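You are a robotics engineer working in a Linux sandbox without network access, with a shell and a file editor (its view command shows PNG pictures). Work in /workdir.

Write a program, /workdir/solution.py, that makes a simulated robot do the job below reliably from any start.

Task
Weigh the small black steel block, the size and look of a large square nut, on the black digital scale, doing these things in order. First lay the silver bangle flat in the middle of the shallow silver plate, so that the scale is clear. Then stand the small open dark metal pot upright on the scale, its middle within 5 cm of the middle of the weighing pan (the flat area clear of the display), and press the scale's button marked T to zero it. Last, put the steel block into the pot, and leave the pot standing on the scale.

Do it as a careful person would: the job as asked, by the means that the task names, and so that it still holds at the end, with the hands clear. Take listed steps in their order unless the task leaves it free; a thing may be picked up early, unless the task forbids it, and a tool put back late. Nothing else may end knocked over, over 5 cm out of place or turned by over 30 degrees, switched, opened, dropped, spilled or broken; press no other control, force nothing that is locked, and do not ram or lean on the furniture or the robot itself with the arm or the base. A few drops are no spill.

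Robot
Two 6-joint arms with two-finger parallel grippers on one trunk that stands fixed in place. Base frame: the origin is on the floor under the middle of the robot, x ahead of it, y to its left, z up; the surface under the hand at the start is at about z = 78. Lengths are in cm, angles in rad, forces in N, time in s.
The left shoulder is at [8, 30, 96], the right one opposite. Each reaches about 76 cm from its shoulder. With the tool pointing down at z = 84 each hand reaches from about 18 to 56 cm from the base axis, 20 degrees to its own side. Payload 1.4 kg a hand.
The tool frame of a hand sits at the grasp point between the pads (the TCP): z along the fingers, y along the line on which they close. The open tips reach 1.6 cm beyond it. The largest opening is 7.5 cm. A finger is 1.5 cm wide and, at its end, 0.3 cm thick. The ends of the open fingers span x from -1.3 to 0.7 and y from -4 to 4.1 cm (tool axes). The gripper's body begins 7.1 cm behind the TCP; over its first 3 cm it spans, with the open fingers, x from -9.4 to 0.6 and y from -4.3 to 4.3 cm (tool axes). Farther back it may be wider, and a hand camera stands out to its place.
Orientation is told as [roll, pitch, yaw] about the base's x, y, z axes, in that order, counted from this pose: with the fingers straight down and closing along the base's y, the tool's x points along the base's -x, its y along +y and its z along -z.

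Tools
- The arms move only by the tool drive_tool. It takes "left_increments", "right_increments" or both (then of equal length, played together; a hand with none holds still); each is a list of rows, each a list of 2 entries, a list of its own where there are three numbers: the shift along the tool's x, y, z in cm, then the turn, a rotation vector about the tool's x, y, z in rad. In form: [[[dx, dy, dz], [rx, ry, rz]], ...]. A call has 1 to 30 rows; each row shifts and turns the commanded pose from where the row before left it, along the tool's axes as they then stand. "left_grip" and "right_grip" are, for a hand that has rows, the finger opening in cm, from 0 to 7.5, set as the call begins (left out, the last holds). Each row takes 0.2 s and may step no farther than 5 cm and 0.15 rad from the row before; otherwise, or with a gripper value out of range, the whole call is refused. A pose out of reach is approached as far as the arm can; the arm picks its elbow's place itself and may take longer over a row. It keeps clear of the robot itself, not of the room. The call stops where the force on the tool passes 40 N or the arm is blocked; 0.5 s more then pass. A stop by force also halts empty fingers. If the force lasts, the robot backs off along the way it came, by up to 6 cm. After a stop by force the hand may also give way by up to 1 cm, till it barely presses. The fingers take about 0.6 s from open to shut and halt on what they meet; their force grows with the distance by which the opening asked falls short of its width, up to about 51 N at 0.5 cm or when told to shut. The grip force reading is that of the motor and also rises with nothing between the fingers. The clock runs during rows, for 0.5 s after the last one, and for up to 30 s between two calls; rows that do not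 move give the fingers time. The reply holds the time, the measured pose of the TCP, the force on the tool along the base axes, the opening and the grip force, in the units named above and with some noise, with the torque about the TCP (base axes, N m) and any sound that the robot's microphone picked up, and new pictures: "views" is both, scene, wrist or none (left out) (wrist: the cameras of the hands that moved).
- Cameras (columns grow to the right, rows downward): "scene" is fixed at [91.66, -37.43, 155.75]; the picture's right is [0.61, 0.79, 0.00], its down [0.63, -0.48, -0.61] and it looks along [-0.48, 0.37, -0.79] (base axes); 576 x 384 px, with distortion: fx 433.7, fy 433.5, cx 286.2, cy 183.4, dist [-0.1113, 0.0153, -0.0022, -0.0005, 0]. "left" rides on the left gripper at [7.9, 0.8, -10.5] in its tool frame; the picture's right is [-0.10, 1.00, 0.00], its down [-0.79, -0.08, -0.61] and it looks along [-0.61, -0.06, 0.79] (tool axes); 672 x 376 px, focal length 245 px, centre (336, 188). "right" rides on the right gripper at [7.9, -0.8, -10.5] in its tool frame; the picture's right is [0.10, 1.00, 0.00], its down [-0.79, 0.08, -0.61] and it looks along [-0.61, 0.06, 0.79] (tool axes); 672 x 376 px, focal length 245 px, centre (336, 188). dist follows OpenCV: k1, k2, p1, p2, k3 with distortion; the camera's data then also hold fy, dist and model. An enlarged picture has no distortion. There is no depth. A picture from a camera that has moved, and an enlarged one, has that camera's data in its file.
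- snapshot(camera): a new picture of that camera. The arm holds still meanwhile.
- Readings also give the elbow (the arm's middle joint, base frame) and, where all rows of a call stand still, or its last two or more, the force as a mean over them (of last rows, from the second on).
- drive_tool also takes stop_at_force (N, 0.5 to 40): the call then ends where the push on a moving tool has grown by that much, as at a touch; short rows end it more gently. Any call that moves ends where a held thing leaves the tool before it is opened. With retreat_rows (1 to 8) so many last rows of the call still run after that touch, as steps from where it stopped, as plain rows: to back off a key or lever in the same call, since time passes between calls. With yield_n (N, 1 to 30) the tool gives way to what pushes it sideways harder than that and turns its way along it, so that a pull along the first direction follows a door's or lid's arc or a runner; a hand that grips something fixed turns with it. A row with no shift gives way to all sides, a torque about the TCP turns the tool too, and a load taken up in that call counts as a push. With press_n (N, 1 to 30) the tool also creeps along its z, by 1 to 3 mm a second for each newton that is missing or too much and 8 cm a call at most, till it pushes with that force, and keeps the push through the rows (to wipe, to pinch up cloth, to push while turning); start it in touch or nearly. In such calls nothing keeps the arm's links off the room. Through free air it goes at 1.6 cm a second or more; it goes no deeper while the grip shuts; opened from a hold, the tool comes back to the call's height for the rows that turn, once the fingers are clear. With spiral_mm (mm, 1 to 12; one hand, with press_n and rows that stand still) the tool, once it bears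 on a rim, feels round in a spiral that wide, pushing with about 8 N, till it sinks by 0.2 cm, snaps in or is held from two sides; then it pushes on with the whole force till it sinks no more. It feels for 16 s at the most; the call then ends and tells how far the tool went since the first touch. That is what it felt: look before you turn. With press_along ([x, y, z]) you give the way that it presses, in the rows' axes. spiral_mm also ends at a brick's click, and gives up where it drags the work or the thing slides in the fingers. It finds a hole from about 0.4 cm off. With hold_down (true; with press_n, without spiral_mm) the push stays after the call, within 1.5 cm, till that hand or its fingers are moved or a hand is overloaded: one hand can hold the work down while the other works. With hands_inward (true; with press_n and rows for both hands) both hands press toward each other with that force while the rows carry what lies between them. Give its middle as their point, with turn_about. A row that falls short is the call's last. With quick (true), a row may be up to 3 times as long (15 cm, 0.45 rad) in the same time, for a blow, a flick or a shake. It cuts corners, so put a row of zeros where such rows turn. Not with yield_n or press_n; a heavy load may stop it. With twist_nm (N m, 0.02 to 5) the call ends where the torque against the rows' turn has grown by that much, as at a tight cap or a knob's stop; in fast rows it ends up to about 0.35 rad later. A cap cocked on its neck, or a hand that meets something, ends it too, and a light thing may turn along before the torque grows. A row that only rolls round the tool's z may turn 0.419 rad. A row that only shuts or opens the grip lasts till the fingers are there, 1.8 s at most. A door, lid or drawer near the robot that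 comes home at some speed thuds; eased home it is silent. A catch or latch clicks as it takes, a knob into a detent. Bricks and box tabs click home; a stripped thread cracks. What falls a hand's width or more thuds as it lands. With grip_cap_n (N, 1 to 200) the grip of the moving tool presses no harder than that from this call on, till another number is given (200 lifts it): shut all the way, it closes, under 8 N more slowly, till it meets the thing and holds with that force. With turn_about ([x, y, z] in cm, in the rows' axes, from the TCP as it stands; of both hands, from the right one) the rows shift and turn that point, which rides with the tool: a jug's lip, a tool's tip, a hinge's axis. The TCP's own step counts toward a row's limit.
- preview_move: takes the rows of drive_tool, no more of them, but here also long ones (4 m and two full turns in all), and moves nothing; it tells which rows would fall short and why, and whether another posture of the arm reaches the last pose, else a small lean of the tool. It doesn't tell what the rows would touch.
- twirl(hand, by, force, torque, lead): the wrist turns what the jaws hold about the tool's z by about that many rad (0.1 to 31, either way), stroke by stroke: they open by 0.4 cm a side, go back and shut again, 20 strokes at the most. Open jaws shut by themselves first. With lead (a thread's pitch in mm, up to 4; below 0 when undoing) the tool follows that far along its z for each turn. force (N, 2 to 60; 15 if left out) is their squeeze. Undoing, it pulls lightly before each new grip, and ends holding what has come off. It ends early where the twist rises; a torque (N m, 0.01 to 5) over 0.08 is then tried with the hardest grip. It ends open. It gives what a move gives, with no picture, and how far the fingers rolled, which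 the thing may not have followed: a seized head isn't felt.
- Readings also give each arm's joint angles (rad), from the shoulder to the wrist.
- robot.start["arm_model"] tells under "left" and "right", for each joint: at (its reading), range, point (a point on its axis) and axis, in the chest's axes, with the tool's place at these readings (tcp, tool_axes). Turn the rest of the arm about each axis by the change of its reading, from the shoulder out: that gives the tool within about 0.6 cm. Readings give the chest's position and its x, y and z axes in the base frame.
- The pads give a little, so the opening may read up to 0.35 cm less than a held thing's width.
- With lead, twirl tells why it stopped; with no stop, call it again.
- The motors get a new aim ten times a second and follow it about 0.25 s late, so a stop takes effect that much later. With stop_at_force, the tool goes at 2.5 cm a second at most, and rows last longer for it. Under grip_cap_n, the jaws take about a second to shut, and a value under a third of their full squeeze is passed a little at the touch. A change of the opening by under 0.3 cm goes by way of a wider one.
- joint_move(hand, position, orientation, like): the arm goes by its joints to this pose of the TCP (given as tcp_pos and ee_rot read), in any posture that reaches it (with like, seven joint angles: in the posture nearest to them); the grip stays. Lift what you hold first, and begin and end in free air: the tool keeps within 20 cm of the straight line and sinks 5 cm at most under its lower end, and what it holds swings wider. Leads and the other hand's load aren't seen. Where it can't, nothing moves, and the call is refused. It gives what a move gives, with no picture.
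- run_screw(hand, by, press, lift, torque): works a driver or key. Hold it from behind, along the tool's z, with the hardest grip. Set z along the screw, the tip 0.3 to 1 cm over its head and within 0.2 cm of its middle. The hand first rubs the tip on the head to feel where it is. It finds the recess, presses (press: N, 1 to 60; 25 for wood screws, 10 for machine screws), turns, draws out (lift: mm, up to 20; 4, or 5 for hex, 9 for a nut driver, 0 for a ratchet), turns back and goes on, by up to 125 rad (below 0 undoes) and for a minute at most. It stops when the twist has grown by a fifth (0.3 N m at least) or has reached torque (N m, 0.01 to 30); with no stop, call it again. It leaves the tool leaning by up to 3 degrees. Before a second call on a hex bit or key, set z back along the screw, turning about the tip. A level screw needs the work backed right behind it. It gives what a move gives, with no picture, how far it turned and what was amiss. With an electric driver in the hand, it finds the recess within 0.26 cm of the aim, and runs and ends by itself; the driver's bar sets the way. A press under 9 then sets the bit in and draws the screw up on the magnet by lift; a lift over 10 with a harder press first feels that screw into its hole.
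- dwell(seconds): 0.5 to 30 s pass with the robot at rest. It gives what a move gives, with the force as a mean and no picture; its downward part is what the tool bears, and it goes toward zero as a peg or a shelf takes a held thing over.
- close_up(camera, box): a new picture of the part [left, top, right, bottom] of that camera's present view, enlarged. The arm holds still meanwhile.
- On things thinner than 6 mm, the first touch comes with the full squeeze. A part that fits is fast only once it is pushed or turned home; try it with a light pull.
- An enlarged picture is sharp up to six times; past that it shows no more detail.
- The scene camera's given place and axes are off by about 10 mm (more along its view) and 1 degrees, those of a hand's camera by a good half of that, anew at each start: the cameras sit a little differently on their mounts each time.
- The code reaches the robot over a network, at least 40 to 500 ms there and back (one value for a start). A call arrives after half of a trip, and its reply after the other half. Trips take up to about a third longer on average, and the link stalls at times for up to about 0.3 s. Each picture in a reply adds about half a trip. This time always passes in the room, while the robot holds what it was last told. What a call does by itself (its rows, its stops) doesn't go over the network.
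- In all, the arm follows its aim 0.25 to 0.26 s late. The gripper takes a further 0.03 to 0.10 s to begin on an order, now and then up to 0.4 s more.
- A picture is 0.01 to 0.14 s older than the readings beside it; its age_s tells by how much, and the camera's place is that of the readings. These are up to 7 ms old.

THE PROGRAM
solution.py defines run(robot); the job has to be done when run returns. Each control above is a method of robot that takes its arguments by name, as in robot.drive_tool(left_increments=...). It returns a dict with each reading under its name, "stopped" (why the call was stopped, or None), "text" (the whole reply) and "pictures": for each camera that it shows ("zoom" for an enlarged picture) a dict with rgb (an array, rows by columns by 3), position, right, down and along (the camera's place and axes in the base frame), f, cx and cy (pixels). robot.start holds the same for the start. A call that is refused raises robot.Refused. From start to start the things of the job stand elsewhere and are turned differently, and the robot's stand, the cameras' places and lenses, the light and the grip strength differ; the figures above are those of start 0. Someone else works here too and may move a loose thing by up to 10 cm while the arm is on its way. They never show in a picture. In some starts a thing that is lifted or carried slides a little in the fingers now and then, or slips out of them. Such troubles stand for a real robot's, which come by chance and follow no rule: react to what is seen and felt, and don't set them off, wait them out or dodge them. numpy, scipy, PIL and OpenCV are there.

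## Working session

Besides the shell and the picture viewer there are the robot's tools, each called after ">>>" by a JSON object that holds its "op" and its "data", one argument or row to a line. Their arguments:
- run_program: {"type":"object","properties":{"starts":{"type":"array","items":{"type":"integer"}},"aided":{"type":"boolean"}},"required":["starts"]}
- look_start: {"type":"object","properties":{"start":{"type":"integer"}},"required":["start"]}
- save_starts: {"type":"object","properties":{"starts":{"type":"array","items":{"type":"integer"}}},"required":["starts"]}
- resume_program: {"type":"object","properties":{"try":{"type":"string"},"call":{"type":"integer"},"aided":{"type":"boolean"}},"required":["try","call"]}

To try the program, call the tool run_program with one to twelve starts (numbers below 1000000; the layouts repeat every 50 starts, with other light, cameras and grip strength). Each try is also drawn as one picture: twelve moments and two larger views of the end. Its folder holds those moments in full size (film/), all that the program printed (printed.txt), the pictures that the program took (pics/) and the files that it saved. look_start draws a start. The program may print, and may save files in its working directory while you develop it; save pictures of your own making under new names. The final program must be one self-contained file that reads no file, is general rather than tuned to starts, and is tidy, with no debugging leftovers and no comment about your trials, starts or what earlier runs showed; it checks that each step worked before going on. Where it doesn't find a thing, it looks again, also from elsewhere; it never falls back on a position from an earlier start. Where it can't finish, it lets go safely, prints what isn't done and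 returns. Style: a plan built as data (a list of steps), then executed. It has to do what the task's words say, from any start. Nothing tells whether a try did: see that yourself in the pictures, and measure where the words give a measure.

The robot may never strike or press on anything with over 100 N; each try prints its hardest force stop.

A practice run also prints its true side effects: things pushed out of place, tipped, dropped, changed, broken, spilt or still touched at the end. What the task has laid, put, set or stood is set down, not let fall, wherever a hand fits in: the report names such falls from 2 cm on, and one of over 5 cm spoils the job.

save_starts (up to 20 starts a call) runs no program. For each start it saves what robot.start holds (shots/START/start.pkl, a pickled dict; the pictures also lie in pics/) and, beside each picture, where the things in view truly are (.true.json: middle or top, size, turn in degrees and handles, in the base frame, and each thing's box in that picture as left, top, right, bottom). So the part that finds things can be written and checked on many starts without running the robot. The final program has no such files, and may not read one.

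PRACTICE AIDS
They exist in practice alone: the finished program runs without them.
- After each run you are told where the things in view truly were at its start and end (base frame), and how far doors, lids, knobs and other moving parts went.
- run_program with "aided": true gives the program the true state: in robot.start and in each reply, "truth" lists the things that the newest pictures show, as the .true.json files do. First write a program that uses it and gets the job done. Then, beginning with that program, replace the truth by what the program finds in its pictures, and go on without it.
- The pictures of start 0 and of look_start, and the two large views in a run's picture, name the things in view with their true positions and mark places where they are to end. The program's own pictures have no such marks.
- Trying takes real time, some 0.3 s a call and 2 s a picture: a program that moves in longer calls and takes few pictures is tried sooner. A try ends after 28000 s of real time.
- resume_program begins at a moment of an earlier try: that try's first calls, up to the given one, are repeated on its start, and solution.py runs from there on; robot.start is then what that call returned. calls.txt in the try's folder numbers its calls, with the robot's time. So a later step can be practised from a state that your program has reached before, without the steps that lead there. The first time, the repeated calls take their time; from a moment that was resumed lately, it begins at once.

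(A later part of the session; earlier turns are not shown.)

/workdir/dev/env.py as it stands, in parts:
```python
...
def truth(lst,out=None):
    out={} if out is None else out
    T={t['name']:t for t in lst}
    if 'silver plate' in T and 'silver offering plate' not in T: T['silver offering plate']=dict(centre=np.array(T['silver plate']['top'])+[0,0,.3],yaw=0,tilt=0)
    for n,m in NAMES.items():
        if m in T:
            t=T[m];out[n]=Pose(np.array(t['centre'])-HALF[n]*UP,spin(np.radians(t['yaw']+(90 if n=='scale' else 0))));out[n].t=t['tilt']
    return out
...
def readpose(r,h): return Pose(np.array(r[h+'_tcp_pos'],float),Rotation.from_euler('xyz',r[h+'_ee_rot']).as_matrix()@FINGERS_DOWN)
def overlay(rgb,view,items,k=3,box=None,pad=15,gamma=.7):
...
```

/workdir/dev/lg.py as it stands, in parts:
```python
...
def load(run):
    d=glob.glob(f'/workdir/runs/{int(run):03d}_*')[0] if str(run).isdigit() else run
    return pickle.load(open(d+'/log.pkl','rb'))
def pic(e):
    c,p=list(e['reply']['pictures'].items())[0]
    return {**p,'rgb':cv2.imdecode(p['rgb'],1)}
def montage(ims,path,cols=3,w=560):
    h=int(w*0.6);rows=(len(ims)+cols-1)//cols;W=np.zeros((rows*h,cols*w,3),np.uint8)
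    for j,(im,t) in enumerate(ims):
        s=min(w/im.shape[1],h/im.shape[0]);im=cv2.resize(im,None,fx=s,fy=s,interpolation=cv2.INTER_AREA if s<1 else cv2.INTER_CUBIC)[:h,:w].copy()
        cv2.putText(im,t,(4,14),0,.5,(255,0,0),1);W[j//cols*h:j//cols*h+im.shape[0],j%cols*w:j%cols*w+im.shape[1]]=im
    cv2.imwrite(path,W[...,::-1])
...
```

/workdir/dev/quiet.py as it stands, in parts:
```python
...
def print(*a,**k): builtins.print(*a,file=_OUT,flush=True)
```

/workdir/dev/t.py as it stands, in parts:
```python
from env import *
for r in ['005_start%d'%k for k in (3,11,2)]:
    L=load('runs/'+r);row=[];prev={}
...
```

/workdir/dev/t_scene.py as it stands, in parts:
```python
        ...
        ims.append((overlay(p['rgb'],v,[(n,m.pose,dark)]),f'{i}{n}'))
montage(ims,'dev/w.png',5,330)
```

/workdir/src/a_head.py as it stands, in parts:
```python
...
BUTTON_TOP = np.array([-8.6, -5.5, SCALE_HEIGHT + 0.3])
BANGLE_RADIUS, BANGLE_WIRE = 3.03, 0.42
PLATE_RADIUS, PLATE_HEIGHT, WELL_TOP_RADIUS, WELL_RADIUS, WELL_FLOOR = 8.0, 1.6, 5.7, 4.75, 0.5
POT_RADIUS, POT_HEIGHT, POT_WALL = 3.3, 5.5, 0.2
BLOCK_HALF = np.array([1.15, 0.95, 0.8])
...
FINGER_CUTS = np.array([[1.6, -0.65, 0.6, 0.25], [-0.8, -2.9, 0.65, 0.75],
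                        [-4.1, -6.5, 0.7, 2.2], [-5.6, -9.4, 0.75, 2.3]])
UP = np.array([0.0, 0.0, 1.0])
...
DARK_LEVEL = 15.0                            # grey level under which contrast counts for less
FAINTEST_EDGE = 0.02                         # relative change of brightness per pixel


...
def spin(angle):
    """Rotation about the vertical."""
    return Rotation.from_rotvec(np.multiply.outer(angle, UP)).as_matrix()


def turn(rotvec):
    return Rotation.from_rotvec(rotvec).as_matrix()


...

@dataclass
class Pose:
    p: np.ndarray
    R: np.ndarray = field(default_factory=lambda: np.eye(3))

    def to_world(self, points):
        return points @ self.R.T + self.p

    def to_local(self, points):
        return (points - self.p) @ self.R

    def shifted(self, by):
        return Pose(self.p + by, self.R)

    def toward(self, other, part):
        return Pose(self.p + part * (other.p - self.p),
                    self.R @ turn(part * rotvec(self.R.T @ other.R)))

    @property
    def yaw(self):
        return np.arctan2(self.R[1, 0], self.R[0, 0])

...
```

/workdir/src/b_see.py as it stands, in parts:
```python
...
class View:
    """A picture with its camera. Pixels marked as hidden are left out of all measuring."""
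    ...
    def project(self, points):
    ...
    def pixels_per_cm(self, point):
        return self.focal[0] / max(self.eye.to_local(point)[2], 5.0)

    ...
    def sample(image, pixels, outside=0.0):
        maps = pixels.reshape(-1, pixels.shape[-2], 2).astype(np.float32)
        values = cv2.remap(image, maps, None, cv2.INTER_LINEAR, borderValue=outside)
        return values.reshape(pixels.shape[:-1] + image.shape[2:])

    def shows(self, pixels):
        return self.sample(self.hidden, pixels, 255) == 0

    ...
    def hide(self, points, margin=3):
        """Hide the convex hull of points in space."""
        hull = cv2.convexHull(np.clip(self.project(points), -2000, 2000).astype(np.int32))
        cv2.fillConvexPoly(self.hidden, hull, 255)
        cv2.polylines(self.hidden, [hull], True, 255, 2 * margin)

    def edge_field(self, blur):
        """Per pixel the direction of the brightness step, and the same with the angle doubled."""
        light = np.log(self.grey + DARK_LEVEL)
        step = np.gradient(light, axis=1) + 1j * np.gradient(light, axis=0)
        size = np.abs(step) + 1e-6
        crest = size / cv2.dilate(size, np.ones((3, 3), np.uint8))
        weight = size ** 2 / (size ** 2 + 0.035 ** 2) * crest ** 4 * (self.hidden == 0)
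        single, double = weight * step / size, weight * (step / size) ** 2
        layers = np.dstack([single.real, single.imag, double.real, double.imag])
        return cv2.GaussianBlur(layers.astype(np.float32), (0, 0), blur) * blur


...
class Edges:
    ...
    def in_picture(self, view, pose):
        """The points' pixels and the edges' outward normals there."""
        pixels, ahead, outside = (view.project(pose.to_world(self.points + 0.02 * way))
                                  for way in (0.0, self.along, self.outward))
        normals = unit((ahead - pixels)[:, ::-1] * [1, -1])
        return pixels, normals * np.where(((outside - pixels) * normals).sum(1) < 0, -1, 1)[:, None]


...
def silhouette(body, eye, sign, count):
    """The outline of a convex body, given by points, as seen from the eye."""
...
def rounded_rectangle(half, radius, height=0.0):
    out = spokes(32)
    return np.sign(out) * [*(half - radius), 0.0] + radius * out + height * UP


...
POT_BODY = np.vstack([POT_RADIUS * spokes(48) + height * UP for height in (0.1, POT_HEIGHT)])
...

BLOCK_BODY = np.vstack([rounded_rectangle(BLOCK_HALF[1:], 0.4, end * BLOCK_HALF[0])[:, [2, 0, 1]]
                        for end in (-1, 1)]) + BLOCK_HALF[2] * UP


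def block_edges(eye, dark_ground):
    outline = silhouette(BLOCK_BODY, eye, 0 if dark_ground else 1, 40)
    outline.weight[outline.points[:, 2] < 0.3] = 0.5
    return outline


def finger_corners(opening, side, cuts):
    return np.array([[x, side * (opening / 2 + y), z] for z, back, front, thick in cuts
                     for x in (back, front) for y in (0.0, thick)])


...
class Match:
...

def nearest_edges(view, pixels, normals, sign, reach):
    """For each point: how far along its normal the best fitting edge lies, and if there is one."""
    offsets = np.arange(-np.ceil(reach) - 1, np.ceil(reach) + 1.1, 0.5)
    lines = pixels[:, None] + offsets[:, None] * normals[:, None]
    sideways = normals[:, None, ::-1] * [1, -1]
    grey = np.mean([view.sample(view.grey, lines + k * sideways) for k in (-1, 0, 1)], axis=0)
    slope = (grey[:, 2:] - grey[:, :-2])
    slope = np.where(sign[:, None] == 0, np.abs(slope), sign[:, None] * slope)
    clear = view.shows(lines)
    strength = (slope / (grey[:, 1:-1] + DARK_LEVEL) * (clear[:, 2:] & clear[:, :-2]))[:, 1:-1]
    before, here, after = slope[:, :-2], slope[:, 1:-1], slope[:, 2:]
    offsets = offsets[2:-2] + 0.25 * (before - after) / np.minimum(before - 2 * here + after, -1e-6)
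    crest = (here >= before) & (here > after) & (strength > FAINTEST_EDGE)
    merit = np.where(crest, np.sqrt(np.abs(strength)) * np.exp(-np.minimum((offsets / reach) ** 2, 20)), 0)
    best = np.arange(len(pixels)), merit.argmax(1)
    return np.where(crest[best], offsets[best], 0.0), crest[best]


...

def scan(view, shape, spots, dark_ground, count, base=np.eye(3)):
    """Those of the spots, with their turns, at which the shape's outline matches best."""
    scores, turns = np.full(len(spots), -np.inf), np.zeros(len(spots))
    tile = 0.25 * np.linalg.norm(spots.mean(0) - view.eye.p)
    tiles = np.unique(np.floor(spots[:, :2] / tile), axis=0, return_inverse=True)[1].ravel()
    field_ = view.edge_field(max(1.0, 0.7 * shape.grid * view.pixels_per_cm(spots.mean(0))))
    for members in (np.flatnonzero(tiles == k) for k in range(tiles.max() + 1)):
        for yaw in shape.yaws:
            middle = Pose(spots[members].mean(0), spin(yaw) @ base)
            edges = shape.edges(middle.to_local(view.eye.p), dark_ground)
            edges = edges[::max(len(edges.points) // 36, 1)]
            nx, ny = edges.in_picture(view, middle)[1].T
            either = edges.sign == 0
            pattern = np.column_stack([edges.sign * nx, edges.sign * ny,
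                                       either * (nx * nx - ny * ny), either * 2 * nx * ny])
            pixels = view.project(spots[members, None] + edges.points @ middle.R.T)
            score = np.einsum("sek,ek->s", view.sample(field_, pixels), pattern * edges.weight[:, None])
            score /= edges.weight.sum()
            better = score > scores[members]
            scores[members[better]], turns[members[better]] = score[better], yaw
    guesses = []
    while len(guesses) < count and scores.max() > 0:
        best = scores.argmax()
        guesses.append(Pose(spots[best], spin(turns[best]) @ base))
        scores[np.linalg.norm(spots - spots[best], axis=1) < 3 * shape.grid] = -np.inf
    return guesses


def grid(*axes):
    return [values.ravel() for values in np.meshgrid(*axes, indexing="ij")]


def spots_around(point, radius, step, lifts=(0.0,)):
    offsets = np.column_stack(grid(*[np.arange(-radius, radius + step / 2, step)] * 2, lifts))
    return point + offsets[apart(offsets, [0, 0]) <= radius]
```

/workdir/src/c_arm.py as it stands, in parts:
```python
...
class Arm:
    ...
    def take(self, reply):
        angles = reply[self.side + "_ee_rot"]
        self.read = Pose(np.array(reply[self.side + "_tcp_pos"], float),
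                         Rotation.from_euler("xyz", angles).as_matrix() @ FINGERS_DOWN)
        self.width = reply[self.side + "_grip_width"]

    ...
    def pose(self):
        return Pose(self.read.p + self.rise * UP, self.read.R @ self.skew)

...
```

```bash
cd /workdir && python3 - <<'E'
import re
s=open('src/b_see.py').read()
s=s.replace('''BLOCK_BODY = np.vstack([rounded_rectangle(BLOCK_HALF[1:], 0.4, end * BLOCK_HALF[0])[:, [2, 0, 1]]
                        for end in (-1, 1)]) + BLOCK_HALF[2] * UP


def block_edges(eye, dark_ground):
    outline = silhouette(BLOCK_BODY, eye, 0 if dark_ground else 1, 40)
    outline.weight[outline.points[:, 2] < 0.3] = 0.5
    return outline
''','''# The block's lower bevel mirrors the ground, so it is no part of the outline.
BLOCK_BODY = np.vstack([rounded_rectangle(BLOCK_HALF[:2] - inset, 0.2, height)
                        for inset, height in ((0.03, 0.3), (0.0, 1.3), (0.15, 2 * BLOCK_HALF[2]))])


def block_edges(eye, dark_ground):
    outline = silhouette(BLOCK_BODY, eye, 0 if dark_ground else 1, 40)
    outline.weight[outline.points[:, 2] < 0.35] = 0.5
    return outline
''')
a=s.index('@dataclass\nclass Shape');b=s.index('@dataclass\nclass Match')
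s=s[:a]+'''@dataclass
class Shape:
    edges: Callable          # (eye in the thing's frame, on dark ground) -> Edges
    grid: float              # step of the search
    contrast: float          # relative change of brightness per pixel that makes a clear edge
    yaws: tuple = (0.0,)     # turns to be searched


SHAPES = {
    "scale": Shape(scale_edges, 1.0, 0.08, tuple(np.radians(np.arange(-90, 90, 7.5)))),
    "bangle": Shape(bangle_edges, 0.25, 0.05),
    "plate": Shape(plate_edges, 0.5, 0.025),
    "pot": Shape(pot_edges, 0.4, 0.06),
    "block": Shape(block_edges, 0.2, 0.1, tuple(np.radians(np.arange(0, 180, 30)))),
    "fingers": Shape(finger_edges, 0.2, 0.1),
}


'''+s[b:]
a=s.index('def nearest_edges');b=s.index('def scan(')
s=s[:a]+'''def nearest_edges(view, pixels, normals, sign, reach, contrast):
    """For each point: how far along its normal the best fitting edge lies, and how clear it is."""
    offsets = np.arange(-np.ceil(reach) - 1, np.ceil(reach) + 1.1, 0.5)
    lines = pixels[:, None] + offsets[:, None] * normals[:, None]
    sideways = normals[:, None, ::-1] * [1, -1]
    grey = np.mean([view.sample(view.grey, lines + k * sideways) for k in (-1, 0, 1)], axis=0)
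    slope = (grey[:, 2:] - grey[:, :-2])
    slope = np.where(sign[:, None] == 0, np.abs(slope), sign[:, None] * slope)
    shown = view.shows(lines)
    strength = (slope / (grey[:, 1:-1] + DARK_LEVEL) * (shown[:, 2:] & shown[:, :-2]))[:, 1:-1]
    before, here, after = slope[:, :-2], slope[:, 1:-1], slope[:, 2:]
    crest = (here >= before) & (here > after) & (strength > 0)
    offsets = offsets[2:-2] + crest * 0.25 * (before - after) / np.minimum(before - 2 * here + after, -1e-6)
    clearness = crest * strength ** 2 / (strength ** 2 + (0.5 * contrast) ** 2)
    merit = clearness * np.abs(strength) ** 0.25 * np.exp(-(offsets / reach) ** 2)
    best = np.arange(len(pixels)), merit.argmax(1)
    return offsets[best], clearness[best]


def fit(view, shape, guess, dark_ground, spread, pivot=None):
    """Fit a shape to the picture's edges. Spread: the likely error in height, slant and yaw."""
    pivot = guess.p if pivot is None else pivot
    scale = view.pixels_per_cm(guess.p)
    prior = 1 / np.array([100.0, 100.0, spread[0], spread[1], spread[1], spread[2]])

    def placed(x):
        slant = turn([x[3], x[4], 0.0])
        return Pose(slant @ (guess.p + x[:3] - pivot) + pivot, slant @ spin(x[5]) @ guess.R)

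    x = np.zeros(6)
    finest = max(2.0, 0.1 * scale)
    for reach in np.geomspace(max(2.0 * shape.grid * scale, finest), finest, 6):
        edges = shape.edges(placed(x).to_local(view.eye.p), dark_ground)
        pixels, normals = edges.in_picture(view, placed(x))
        offsets, clearness = nearest_edges(view, pixels, normals, edges.sign, reach, shape.contrast)
        slopes = np.column_stack([
            ((view.project(placed(x + 1e-3 * axis).to_world(edges.points)) - pixels) * normals).sum(1)
            for axis in np.eye(6)]) / 1e-3
        change = np.zeros(6)
        for width in reach * np.array([1.0, 0.6, 0.4, 0.3]):
            miss = offsets - slopes @ change
            weight = clearness * edges.weight / (1 + (miss / width) ** 2) ** 2 / (0.7 * reach) ** 2
            change = np.linalg.solve(slopes.T @ (slopes * weight[:, None]) + np.diag(prior ** 2),
                                     slopes.T @ (weight * offsets) - prior ** 2 * x)
        x = x + change
    visible = view.shows(pixels) * edges.weight
    hit = clearness * np.exp(-(np.abs(miss) / (0.75 * finest)) ** 3)
    return Match(Pose(guess.p + x[:3] * [1, 1, 0], spin(x[5]) @ guess.R), x[2],
                 np.array([x[3], x[4], 0.0]), placed(x),
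                 (hit * visible).sum() / max(visible.sum(), 1e-6), visible.sum() / edges.weight.sum())


'''+s[b:]
s=s.replace("def edge_field(self, blur):","def edge_field(self, blur, contrast):").replace("(size ** 2 + 0.035 ** 2)","(size ** 2 + (0.7 * contrast) ** 2)")
s=s.replace("view.pixels_per_cm(spots.mean(0))))","view.pixels_per_cm(spots.mean(0))), shape.contrast)")
open('src/b_see.py','w').write(s)
s=open('src/a_head.py').read()
s=s.replace("FAINTEST_EDGE = 0.02                         # relative change of brightness per pixel\n","")
s=s.replace('''    def shifted(self, by):''','''    def __matmul__(self, other):
        return Pose(self.to_world(other.p), self.R @ other.R)

    @property
    def inverse(self):
        return Pose(-self.p @ self.R, self.R.T)

    def shifted(self, by):''')
open('src/a_head.py','w').write(s)
E
cat > dev/t_wrist.py <<'E'
from env import *
tags=sys.argv[1].split(',');show=[]
def hand_view(p,tool,cam,width):
    v=View(p,tool@cam)
    for side in(-1,1): v.hide(tool.to_world(finger_corners(width,side,FINGER_CUTS)))
    v.hide(tool.to_world(np.column_stack(grid([-9.4,1.5],[-6.5,6.5],[-5.6,-9]))))
    return v
for r in ['004_start0']+['005_start%d'%k for k in (1,2,3,5,9,11)]:
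    L=load('runs/'+r);cam={};T={}
    for i,e in enumerate(L):
        if 'truth' in e['reply']: truth(e['reply']['truth'],T)
        h=e['args'].get('camera')
        if h not in('left','right'): continue
        p=pic(e);tool=readpose(e['state'],h)
        if e['tag']=='park':
            v=View(p);v.eye=tool.inverse@v.eye
            g=scan(v,SHAPES['fingers'],spots_around(np.zeros(3),1.8,.2,np.arange(-1.6,1.7,.2)),False,3)
            m=max((fit(v,SHAPES['fingers'],q,False,(5,.005,.005)) for q in g),key=lambda m:m.found)
            cam[h]=m.apparent.inverse@v.eye
            if 'park' in tags: print(r,h,m.apparent.p,'%.2f'%m.found)
            continue
        for t in tags:
            if ':' not in t or t.split(':')[0]!=e['tag']: continue
            n=t.split(':')[1];v=hand_view(p,tool,cam[h],e['state'][h+'_grip_width']);sh=SHAPES[n]
            if e['tag'].endswith(('over','over2')):
                k=e['tag'].split('_')[0]
                if k!='bangle': v.hide(T[k].to_world(POT_BODY if k=='pot' else BLOCK_BODY*1.3))
            dark=n in('pot','bangle') and 79.5<T[n].p[2]
            t0=time.time()
            G=scan(v,sh,spots_around(T[n].p,6,sh.grid,(-1,0,1)),dark,4)
            M=sorted((fit(v,sh,replace(g,p=g.p),dark,(2,.1,3) if n!='block' else (1,.001,3),tool.p) for g in G),key=lambda m:-m.found*m.visible**.3);m=M[0]
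            other=[q.found for q in M if np.linalg.norm(q.apparent.p-m.apparent.p)>.7]
            print(r[4:],h[0],t,'f %.2f v %.2f next %.2f'%(m.found,m.visible,max(other+[0])),'d',m.pose.p+m.lift*UP-T[n].p,'slant',np.degrees(m.slant[:2]).round(1),'yaw %.0f'%(np.degrees(m.pose.yaw-T[n].yaw)%180) if n in('scale','block') else '')
            im=p['rgb'].copy();im[v.hidden>0,2]=90
            show.append((overlay(im,v,[(n,m.apparent,dark)],pad=25),r[4:]+' '+t))
if show: montage(show,'dev/w.png',5 if len(show)>12 else 4,330 if len(show)>12 else 410)
E
python3 dev/t_wrist.py park,bangle_high:bangle,bangle_low:bangle,bangle_high:scale,button_high:scale
```

```text
004_start0 left [-0.22 -0.17  0.71] 0.87
004_start0 right [-0.78 -0.18  0.68] 0.91
start0 l bangle_high:bangle f 0.71 v 1.00 next 0.69 d [ 0.15 -0.15 -0.31] slant [ 4.4 -2.3] 
start0 l bangle_high:scale f 0.97 v 0.74 next 0.57 d [ 0.56  0.   -0.52] slant [2.4 0.4] yaw 178
start0 l bangle_low:bangle f 0.66 v 0.96 next 0.31 d [ 1.07 -0.18 -0.65] slant [1.9 0.3] 
start0 r button_high:scale f 0.95 v 0.72 next 0.44 d [ 0.19 -0.19 -0.45] slant [-0.2  2.9] yaw 0
005_start1 left [-0.12  0.2  -0.52] 0.86
005_start1 right [0.01 0.27 0.16] 0.91
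start1 l bangle_high:bangle f 0.62 v 1.00 next 0.44 d [ 0.73 -2.13 -0.42] slant [ 1.3 -4.5] 
start1 l bangle_high:scale f 0.96 v 0.83 next 0.68 d [ 0.09 -1.18  0.36] slant [-0.4 -2.5] yaw 180
start1 l bangle_low:bangle f 0.76 v 0.89 next 0.57 d [ 0.51 -1.35  0.27] slant [-1.  -2.7] 
start1 r button_high:scale f 0.94 v 0.74 next 0.45 d [ 0.01  0.65 -0.39] slant [-1.7  1.1] yaw 3
005_start2 left [-0.01  0.19 -0.49] 0.89
005_start2 right [-0.89 -0.19  0.31] 0.87
start2 l bangle_high:bangle f 0.94 v 1.00 next 0.37 d [ 0.41 -0.47 -0.52] slant [ 0.1 -0.2] 
start2 l bangle_high:scale f 0.98 v 0.65 next 0.60 d [ 0.1  -0.26 -0.1 ] slant [ 0.2 -0.2] yaw 178
start2 l bangle_low:bangle f 0.96 v 0.88 next 0.35 d [ 0.4  -0.46 -0.34] slant [-0.6 -0.4] 
start2 l button_high:scale f 0.87 v 0.69 next 0.45 d [ 0.36 -0.39 -0.04] slant [-0.1 -0.1] yaw 178
005_start3 left [ 0.44 -0.18 -1.16] 0.83
005_start3 right [ 1.03  0.13 -0.93] 0.87
start3 l bangle_high:bangle f 0.77 v 1.00 next 0.66 d [ 0.62 -0.99 -0.18] slant [1.  0.1] 
start3 l bangle_high:scale f 0.95 v 0.84 next 0.56 d [ 0.17 -0.51  0.05] slant [1.4 0.1] yaw 177
start3 l bangle_low:bangle f 0.52 v 0.94 next 0.46 d [ 1.11 -1.05  0.39] slant [0.9 0.2] 
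start3 r button_high:scale f 0.95 v 0.70 next 0.53 d [-0.32  0.82 -0.3 ] slant [0.9 0.1] yaw 3
005_start5 left [-0.05 -0.04 -0.75] 0.85
005_start5 right [-0.61  0.   -0.11] 0.89
start5 l bangle_high:bangle f 0.79 v 0.97 next 0.25 d [-0.15 -1.6  -0.51] slant [-2.8 -2. ] 
start5 l bangle_high:scale f 0.97 v 0.73 next 0.55 d [-0.42 -1.37 -0.11] slant [-2.7 -1.8] yaw 178
start5 l bangle_low:bangle f 0.90 v 0.86 next 0.70 d [-0.18 -1.63 -0.27] slant [-2.6 -1.5] 
start5 l button_high:scale f 0.92 v 0.81 next 0.69 d [-0.58 -1.69 -0.06] slant [-3.4 -0.8] yaw 178
005_start9 left [-0.46  0.38 -1.66] 0.61
005_start9 right [-0.8  -0.29 -0.94] 0.49
start9 l bangle_high:bangle f 0.87 v 1.00 next 0.62 d [ 0.58 -1.06 -0.26] slant [-0.8 -1.1] 
start9 l bangle_high:scale f 0.95 v 0.82 next 0.36 d [ 0.12 -0.86 -0.02] slant [-0.4 -1. ] yaw 179
start9 l bangle_low:bangle f 0.71 v 0.97 next 0.54 d [ 0.79 -0.73 -0.09] slant [-1.1 -1.1] 
start9 r button_high:scale f 0.85 v 0.81 next 0.47 d [-0.76  0.06 -2.42] slant [ 0.4 -0.8] yaw 179
005_start11 left [-0.11 -0.29  0.21] 0.87
005_start11 right [-0.3  -0.15  0.18] 0.92
start11 l bangle_high:bangle f 0.96 v 1.00 next 0.57 d [-0.06 -1.03 -0.06] slant [-4.  -1.4] 
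start11 l bangle_high:scale f 0.89 v 0.86 next 0.59 d [-0.39 -0.87  0.27] slant [-4.1 -1.5] yaw 5
start11 l bangle_low:bangle f 0.96 v 0.85 next 0.55 d [-0.08 -0.93  0.17] slant [-3.9 -1.8] 
start11 r button_high:scale f 0.93 v 0.73 next 0.47 d [ 0.07  0.27 -0.34] slant [-1.8  1.6] yaw 2
```

View /workdir/dev/w.png

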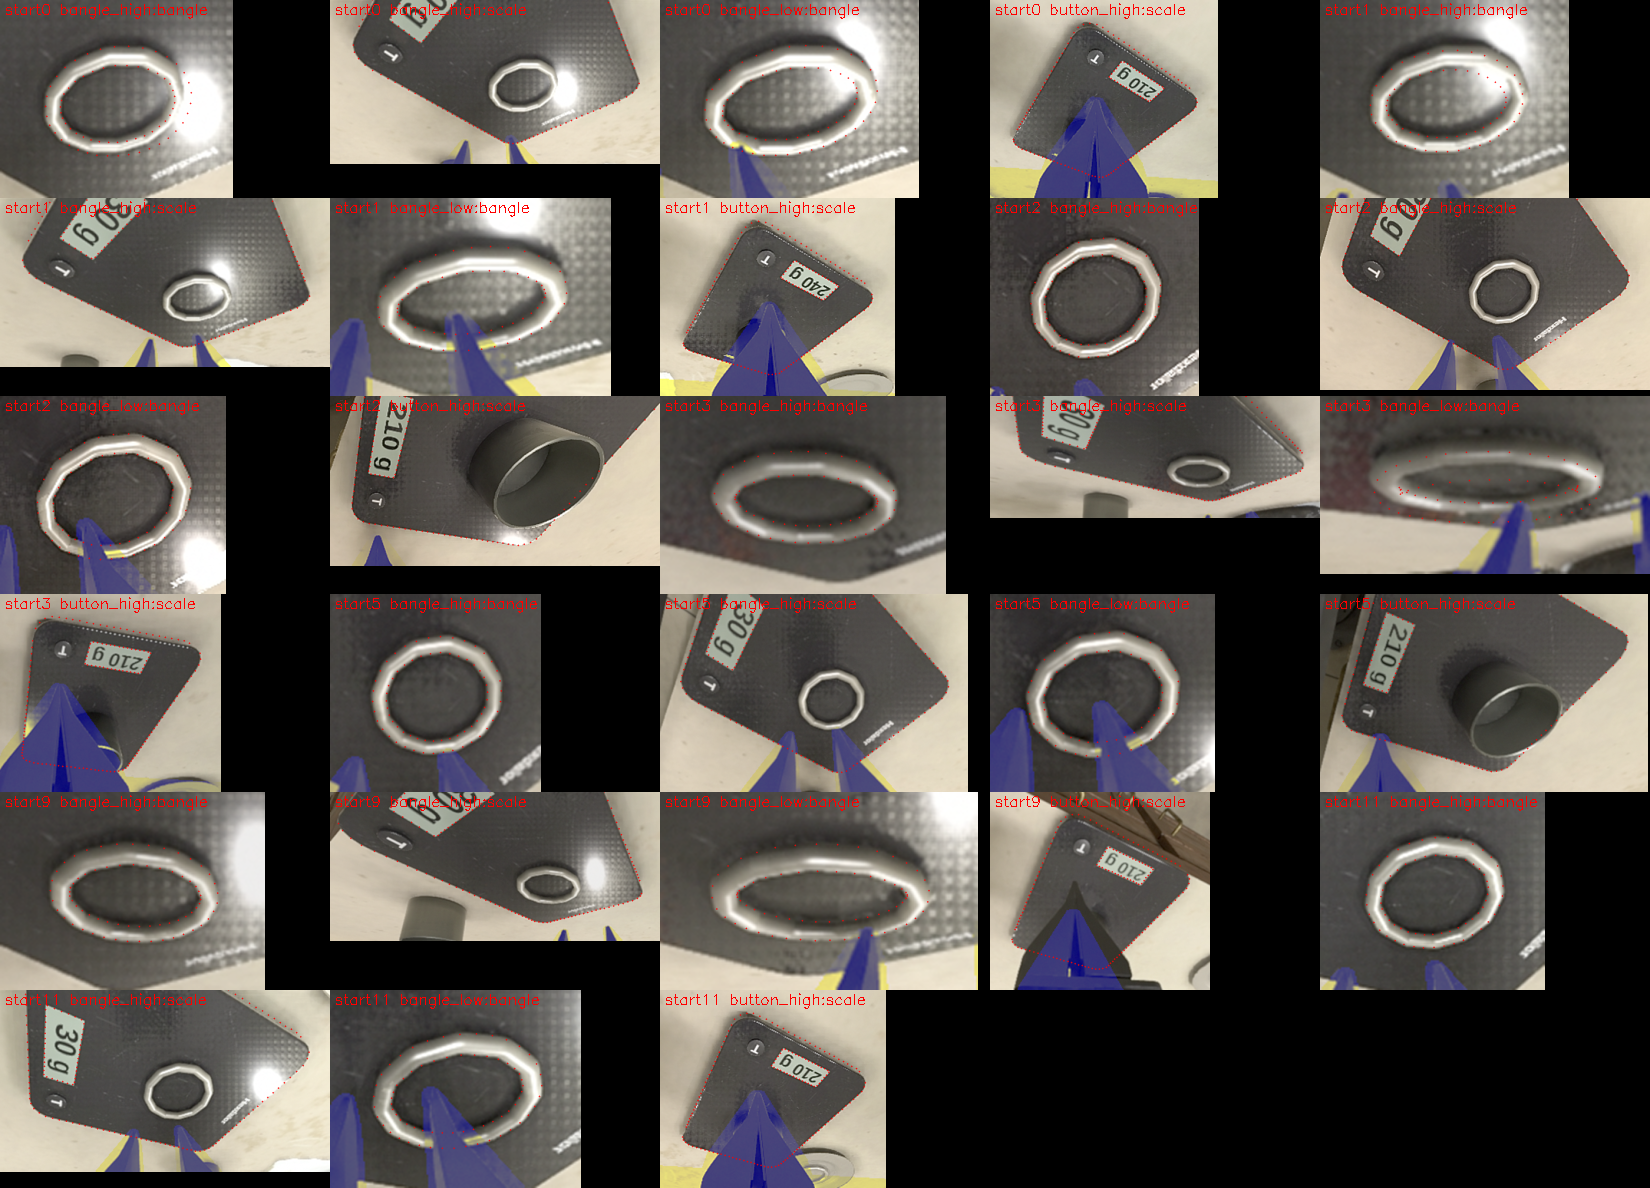

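```bash
cd /workdir && python3 dev/t_wrist.py pot_high:pot,pot_low:pot,pot_over:scale,block_over:pot,block_over2:pot | cut -c1-130
```

```text
start0 r pot_high:pot f 0.87 v 1.00 next 0.00 d [ 0.37  0.1  -0.57] slant [1.  2.4] 
start0 r pot_low:pot f 0.89 v 1.00 next 0.40 d [ 0.35  0.07 -0.46] slant [0.9 2.6] 
start0 r pot_over:scale f 0.63 v 0.44 next 0.38 d [ 0.25  0.41 -0.73] slant [-0.7  2.1] yaw 2
start0 l block_over:pot f 0.44 v 0.96 next 0.42 d [-2.14  2.71 -1.6 ] slant [ 3.3 -1.7] 
start0 l block_over2:pot f 0.89 v 0.75 next 0.38 d [ 0.46  0.3  -0.18] slant [2.2 0. ] 
start1 r pot_high:pot f 0.97 v 1.00 next 0.40 d [ 0.56  0.36 -0.56] slant [-1.9  2.2] 
start1 r pot_low:pot f 0.91 v 1.00 next 0.56 d [ 0.48  0.28 -0.45] slant [-2.1  2.7] 
start1 r pot_over:scale f 0.98 v 0.36 next 0.51 d [ 0.44  0.14 -0.32] slant [-2.   0.3] yaw 3
start1 l block_over:pot f 0.96 v 0.59 next 0.38 d [ 0.32 -0.93  0.41] slant [-1.1 -2.8] 
start1 l block_over2:pot f 0.92 v 0.72 next 0.46 d [ 0.22 -0.94  0.55] slant [-1.  -2.8] 
start2 r pot_high:pot f 0.86 v 1.00 next 0.00 d [ 0.46 -0.14 -0.95] slant [-0.9  2.9] 
start2 r pot_low:pot f 0.90 v 1.00 next 0.00 d [ 0.45 -0.21 -0.84] slant [-1.4  2.9] 
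start2 r pot_high:pot f 0.80 v 1.00 next 0.36 d [ 0.47 -0.26 -0.97] slant [-0.6  2.8] 
start2 r pot_low:pot f 0.81 v 1.00 next 0.37 d [ 0.44 -0.32 -0.86] slant [-1.4  2.7] 
start2 r pot_over:scale f 0.86 v 0.35 next 0.38 d [ 0.6  -0.59 -0.83] slant [-2.6  2.1] yaw 3
start2 r block_over:pot f 0.73 v 0.53 next 0.35 d [ 1.14 -0.69 -1.28] slant [0.3 0.9] 
start2 r block_over2:pot f 0.89 v 0.72 next 0.39 d [ 0.55 -1.   -0.52] slant [-1.8  1.4] 
start3 r pot_high:pot f 0.78 v 1.00 next 0.00 d [ 0.24 -0.17 -0.65] slant [ 1.  -1.6] 
start3 r pot_low:pot f 0.77 v 1.00 next 0.32 d [ 0.28 -0.16 -0.47] slant [ 0.7 -1.2] 
start3 r pot_over:scale f 0.75 v 0.37 next 0.84 d [ 3.22  0.4  -0.32] slant [-0.3  0.1] yaw 4
start3 r block_over:pot f 0.81 v 0.47 next 0.47 d [ 0.22  0.06 -0.18] slant [0.4 0.2] 
start3 r block_over2:pot f 0.86 v 0.72 next 0.30 d [ 0.21 -0.1  -0.32] slant [ 0.4 -2.1] 
start5 r pot_high:pot f 0.81 v 1.00 next 0.00 d [ 0.32  0.35 -0.35] slant [ 1.5 -0. ] 
start5 r pot_low:pot f 0.88 v 1.00 next 0.00 d [ 0.24  0.35 -0.3 ] slant [ 1.4 -0.1] 
start5 r pot_over:scale f 0.92 v 0.63 next 0.42 d [-0.2   0.92  0.04] slant [1.7 0.7] yaw 179
start5 r block_over:pot f 0.87 v 0.48 next 0.44 d [ 1.01  1.18 -0.75] slant [ 0.1 -0.6] 
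start5 r block_over2:pot f 0.77 v 0.83 next 0.48 d [-0.17  0.25  0.32] slant [ 0.9 -0.2] 
start9 r pot_high:pot f 0.87 v 1.00 next 0.49 d [ 0.04  0.01 -2.45] slant [ 0.6 -1. ] 
start9 r pot_low:pot f 0.89 v 1.00 next 0.45 d [-0.05  0.1  -2.35] slant [ 0.  -0.9] 
start9 r pot_high:pot f 0.71 v 0.89 next 0.50 d [-0.12  0.09 -2.34] slant [ 0.5 -0.7] 
start9 r pot_high:pot f 0.80 v 1.00 next 0.58 d [ 0.03 -0.32 -2.39] slant [ 0.6 -1.1] 
start9 r pot_low:pot f 0.83 v 1.00 next 0.45 d [ 0.06 -0.22 -2.38] slant [ 0.5 -1.1] 
start9 r pot_over:scale f 0.86 v 0.34 next 0.80 d [-0.45  0.37 -2.25] slant [ 0.8 -1.3] yaw 179
start9 r block_over:pot f 0.69 v 0.81 next 0.39 d [-0.31  0.02 -2.07] slant [-0.1 -1.5] 
start9 r block_over2:pot f 0.78 v 1.00 next 0.32 d [-0.4   0.03 -2.04] slant [ 0.1 -1.7] 
start11 r pot_high:pot f 0.88 v 1.00 next 0.47 d [ 0.78  0.38 -0.7 ] slant [-2.2  2.6] 
start11 r pot_low:pot f 0.87 v 1.00 next 0.45 d [ 0.7   0.33 -0.63] slant [-2.4  2.7] 
start11 r pot_over:scale f 0.89 v 0.57 next 0.46 d [ 0.47  0.31 -0.49] slant [-2.5  0.9] yaw 1
start11 l block_over:pot f 0.90 v 0.41 next 0.56 d [ 0.05 -0.66  0.42] slant [-4.3 -1.4] 
start11 l block_over2:pot f 0.89 v 0.55 next 0.40 d [-0.04 -0.94  0.43] slant [-4.7 -2.5] 
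```

View /workdir/dev/w.png

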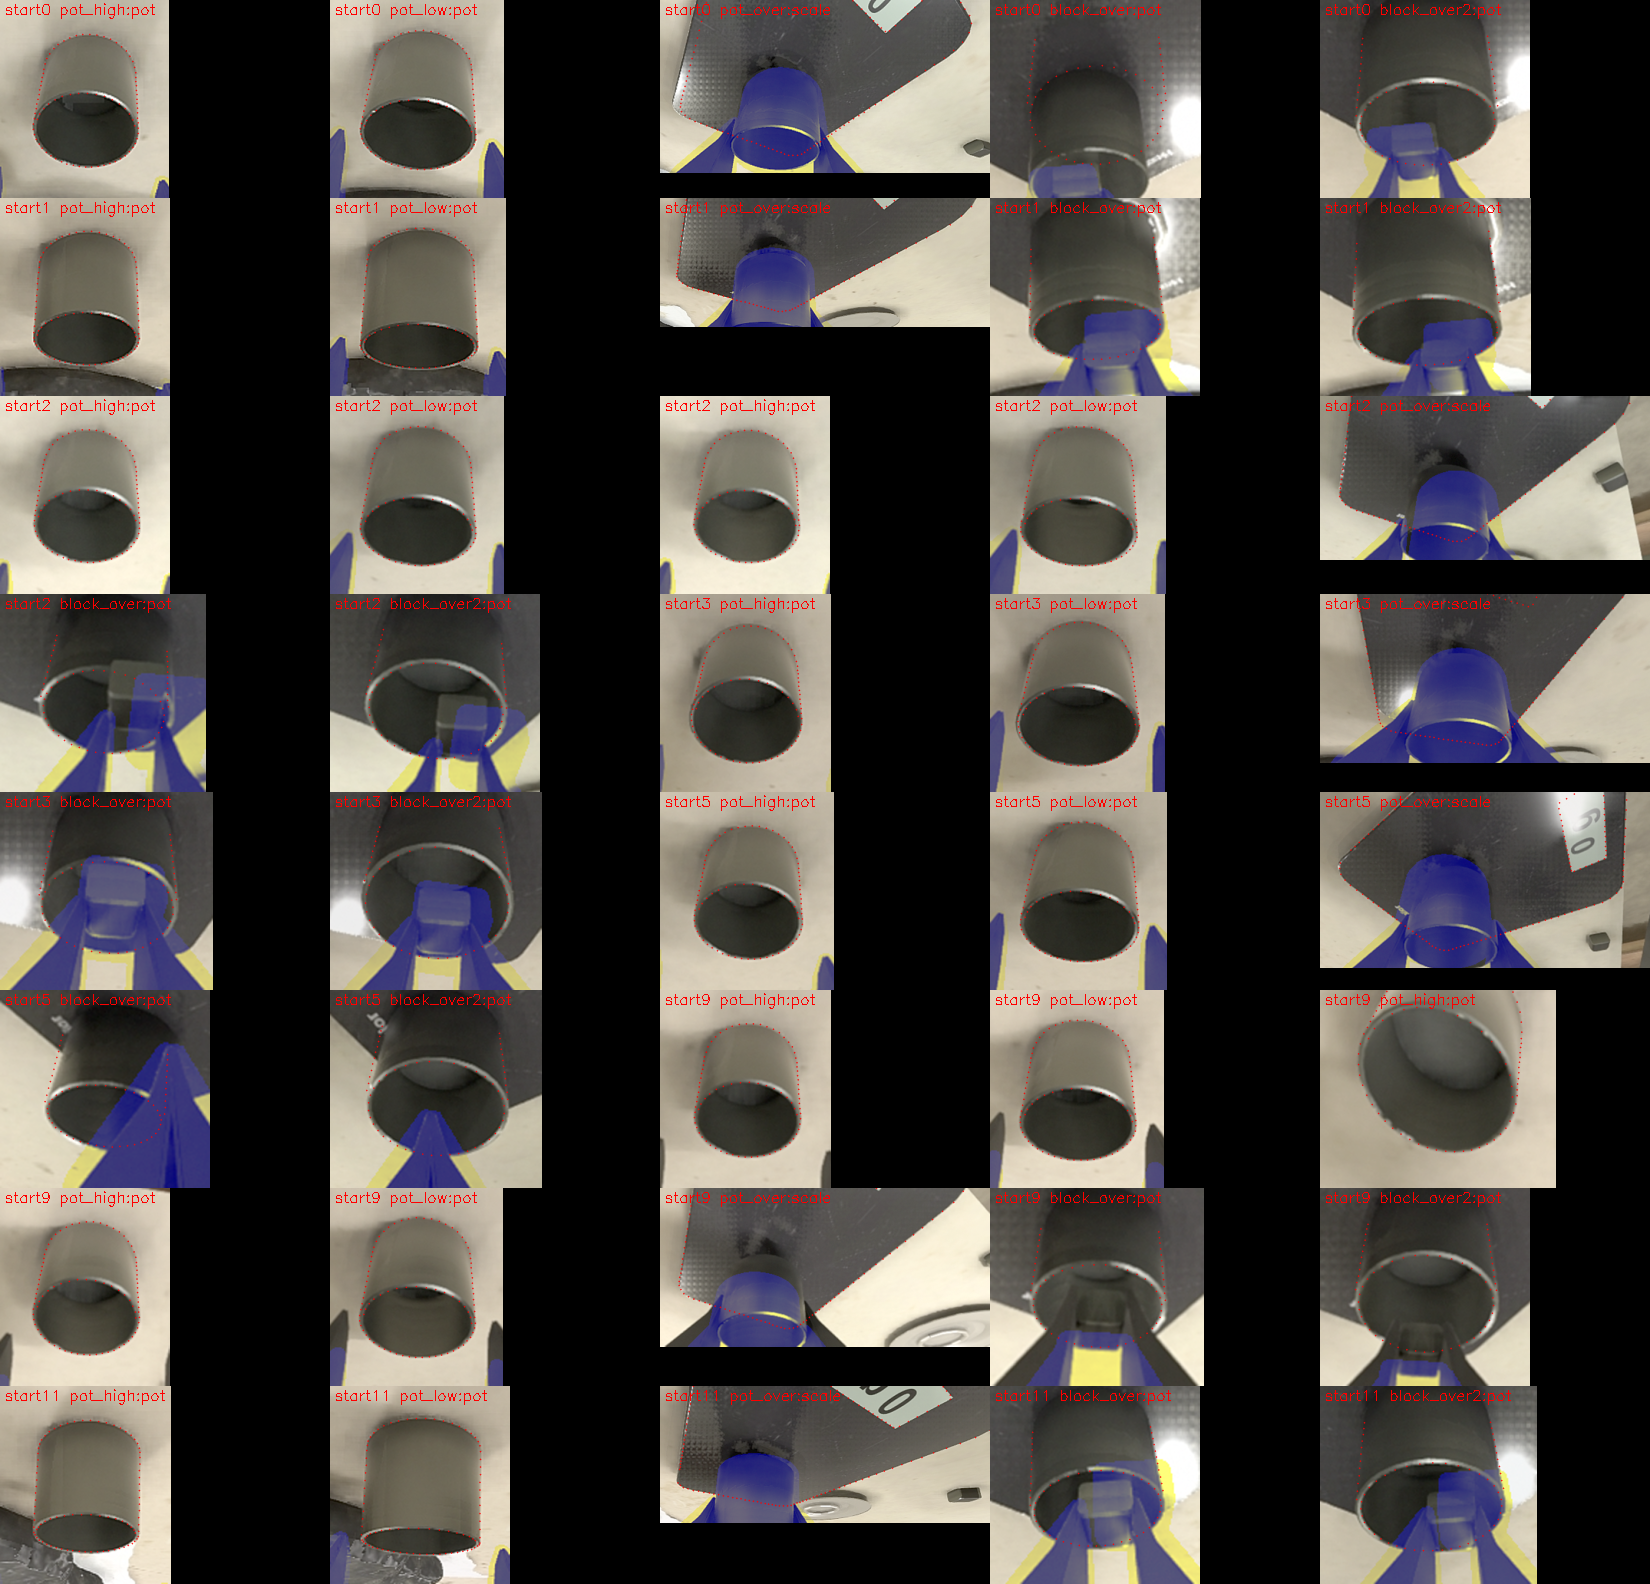

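```bash
cd /workdir && sed -i 's/BANGLE_RADIUS, BANGLE_WIRE = 3.03, 0.42/BANGLE_RADIUS, BANGLE_WIRE = 2.99, 0.42/; s/POT_RADIUS, POT_HEIGHT, POT_WALL = 3.3, 5.5, 0.2/POT_RADIUS, POT_HEIGHT, POT_WALL = 3.25, 5.45, 0.18/' src/a_head.py && python3 dev/t_wrist.py bangle_over:plate,block_high:block,block_low:block | cut -c1-130
```

```text
start0 l bangle_over:plate f 0.78 v 0.88 next 0.62 d [ 0.58 -0.24 -1.22] slant [1.3 1.3] 
start0 l block_high:block f 0.92 v 1.00 next 0.00 d [-0.26  0.23 -0.43] slant [0. 0.] yaw 177
start0 l block_low:block f 0.94 v 1.00 next 0.58 d [-0.05  0.32 -0.37] slant [-0.  0.] yaw 177
start1 l bangle_over:plate f 0.80 v 0.91 next 0.59 d [ 0.33 -0.05 -0.23] slant [ 1.3 -3.2] 
start1 l block_high:block f 0.92 v 1.00 next 0.00 d [ 0.53 -0.08 -0.14] slant [0. 0.] yaw 179
start1 l block_low:block f 0.92 v 1.00 next 0.70 d [ 0.28 -0.18 -0.13] slant [0. 0.] yaw 179
start2 l bangle_over:plate f 0.87 v 0.76 next 0.76 d [ 0.29 -0.01 -0.85] slant [ 0.5 -0.2] 
start2 r block_high:block f 0.96 v 1.00 next 0.00 d [ 0.47 -1.34 -0.63] slant [0. 0.] yaw 3
start2 r block_low:block f 0.91 v 1.00 next 0.65 d [ 0.75 -1.29 -0.55] slant [0. 0.] yaw 3
start3 l bangle_over:plate f 0.71 v 0.99 next 0.51 d [ 0.46  0.05 -0.59] slant [ 1.6 -0.1] 
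start3 r block_high:block f 0.89 v 1.00 next 0.42 d [-0.56  0.2   0.04] slant [0. 0.] yaw 3
start3 r block_low:block f 0.86 v 1.00 next 0.00 d [-0.22  0.08 -0.17] slant [ 0. -0.] yaw 3
start5 l bangle_over:plate f 0.82 v 0.75 next 0.64 d [ 0.3  -0.07 -0.9 ] slant [ 1.8 -3.7] 
start5 r block_high:block f 0.96 v 1.00 next 0.79 d [-0.79  0.69  1.11] slant [0. 0.] yaw 179
start5 r block_low:block f 0.92 v 1.00 next 0.81 d [-0.75  0.56  1.02] slant [0. 0.] yaw 179
start9 l bangle_over:plate f 0.63 v 0.91 next 0.57 d [ 0.16  0.14 -0.33] slant [ 0.7 -1.3] 
start9 r block_high:block f 0.92 v 1.00 next 0.70 d [-0.28  0.43 -1.53] slant [-0. -0.] yaw 0
start9 r block_low:block f 0.91 v 1.00 next 0.52 d [-0.43  0.18 -1.52] slant [-0. -0.] yaw 178
start11 l bangle_over:plate f 0.84 v 0.79 next 0.66 d [-0.03  0.09 -0.1 ] slant [-3.3 -4.3] 
start11 l block_high:block f 0.96 v 1.00 next 0.00 d [ 0.42 -0.24  0.31] slant [-0. -0.] yaw 6
start11 l block_low:block f 0.94 v 1.00 next 0.74 d [-0.04 -0.05  0.27] slant [-0.  0.] yaw 5
```

View /workdir/dev/w.png

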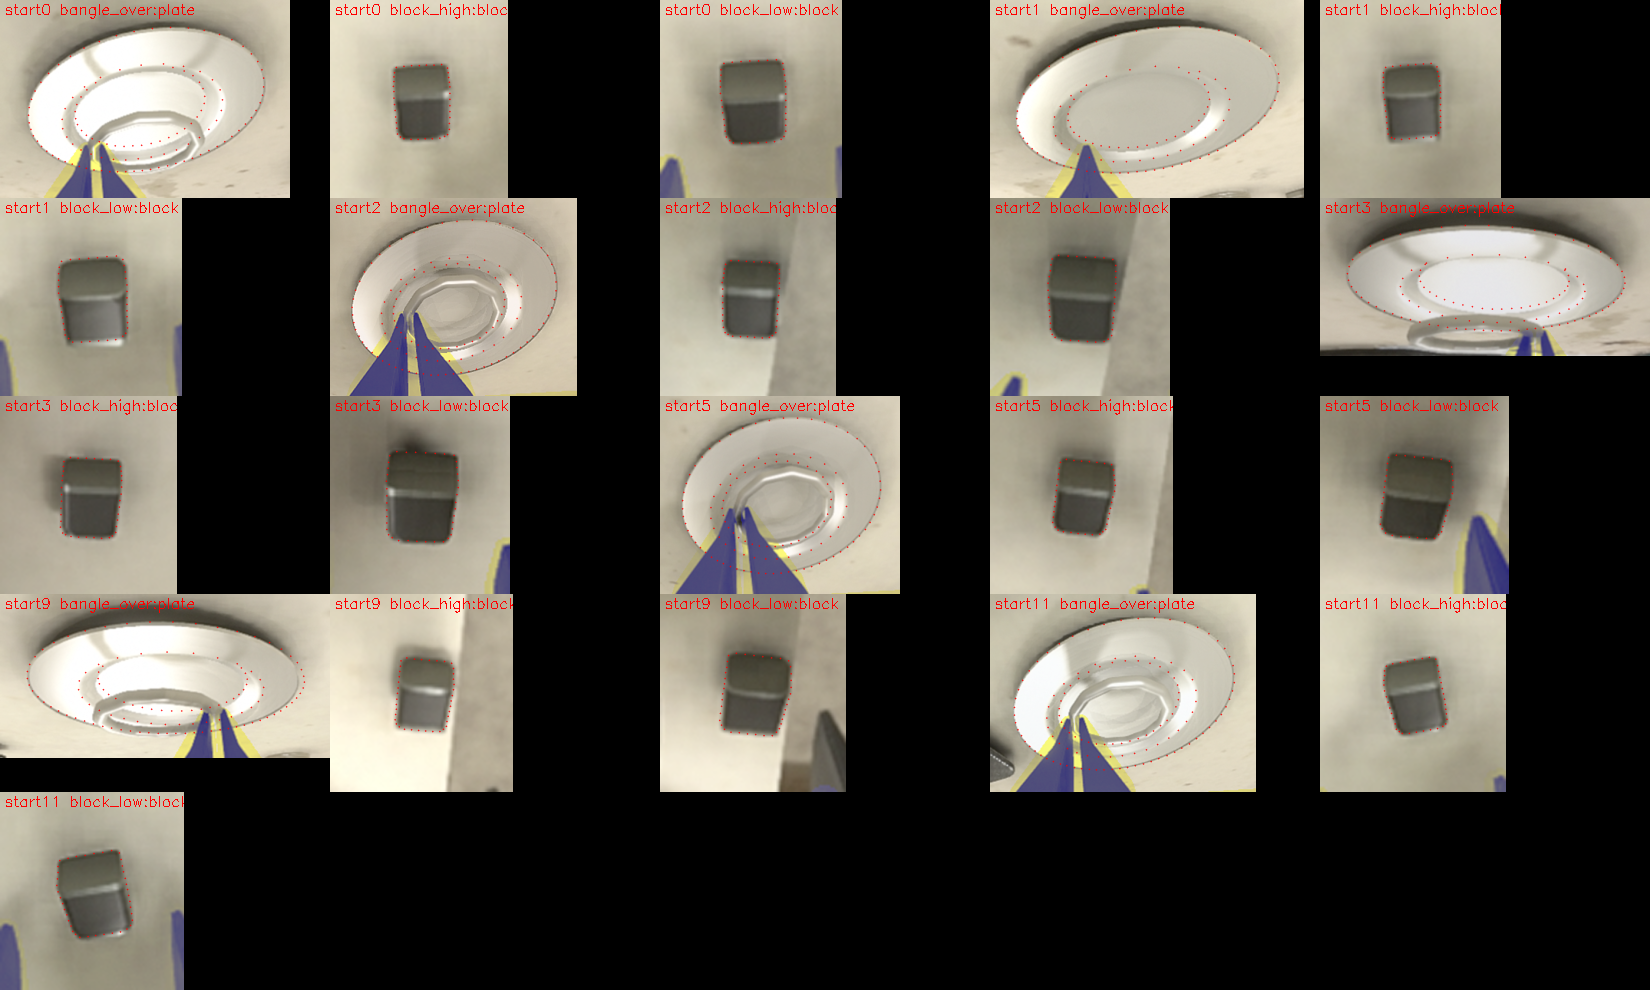

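```bash
cd /workdir && grep -rh "preview" runs/00[1-3]*/printed.txt 2>/dev/null | head -5; grep -rh -i "fall short\|all rows\|reach" runs/00[1-3]*/printed.txt 2>/dev/null | cut -c1-220 | sort | uniq -c | sort -rn | head -8; python3 - <<'E'
import sys;sys.path.insert(0,'dev')
from env import *
L=load('runs/005_start3')
for e in L:
    if e['call']=='close_up': print(e['args'],{k:v for k,v in pic(e).items() if k!='rgb'},e['reply'].keys());break
print([ (i,e['reply']['heard']) for i,e in enumerate(L) if e['reply'].get('heard')])
print(L[3]['reply'].keys())
E
```

```text
      1 left hand would fall short: row 1 (row 1: the arm is stretched; short by 13.8 cm and 0.0 rad; no clear posture reaches the last pose from here)
{'camera': 'scene', 'box': [171, 258, 360, 384]} {'position': array([ 83.08,  24.86, 165.38]), 'right': array([-0.69,  0.72,  0.  ]), 'down': array([ 0.58,  0.56, -0.6 ]), 'along': array([-0.43, -0.41, -0.8 ]), 'f': 1190.9, 'cx': 350.0, 'cy': -215.5, 'age_s': 0.016} dict_keys(['stopped', 'text', '2.87 times; it has an f, cx and cy of its own', 'truth', 'pictures'])
[(79, 'click')]
dict_keys(['stopped', 'text', 'time_s', 'left_tcp_pos', 'left_ee_rot', 'left_force', 'left_torque', 'left_grip_width', 'left_grip_force', 'left_joint angles', 'left_elbow', 'right_tcp_pos', 'right_ee_rot', 'right_force', 'right_torque', 'right_grip_width', 'right_grip_force', 'right_joint angles', 'right_elbow', "right joints allow a turn about the tool's z of", 'chest position', 'chest axes', 'truth', 'pictures'])
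```

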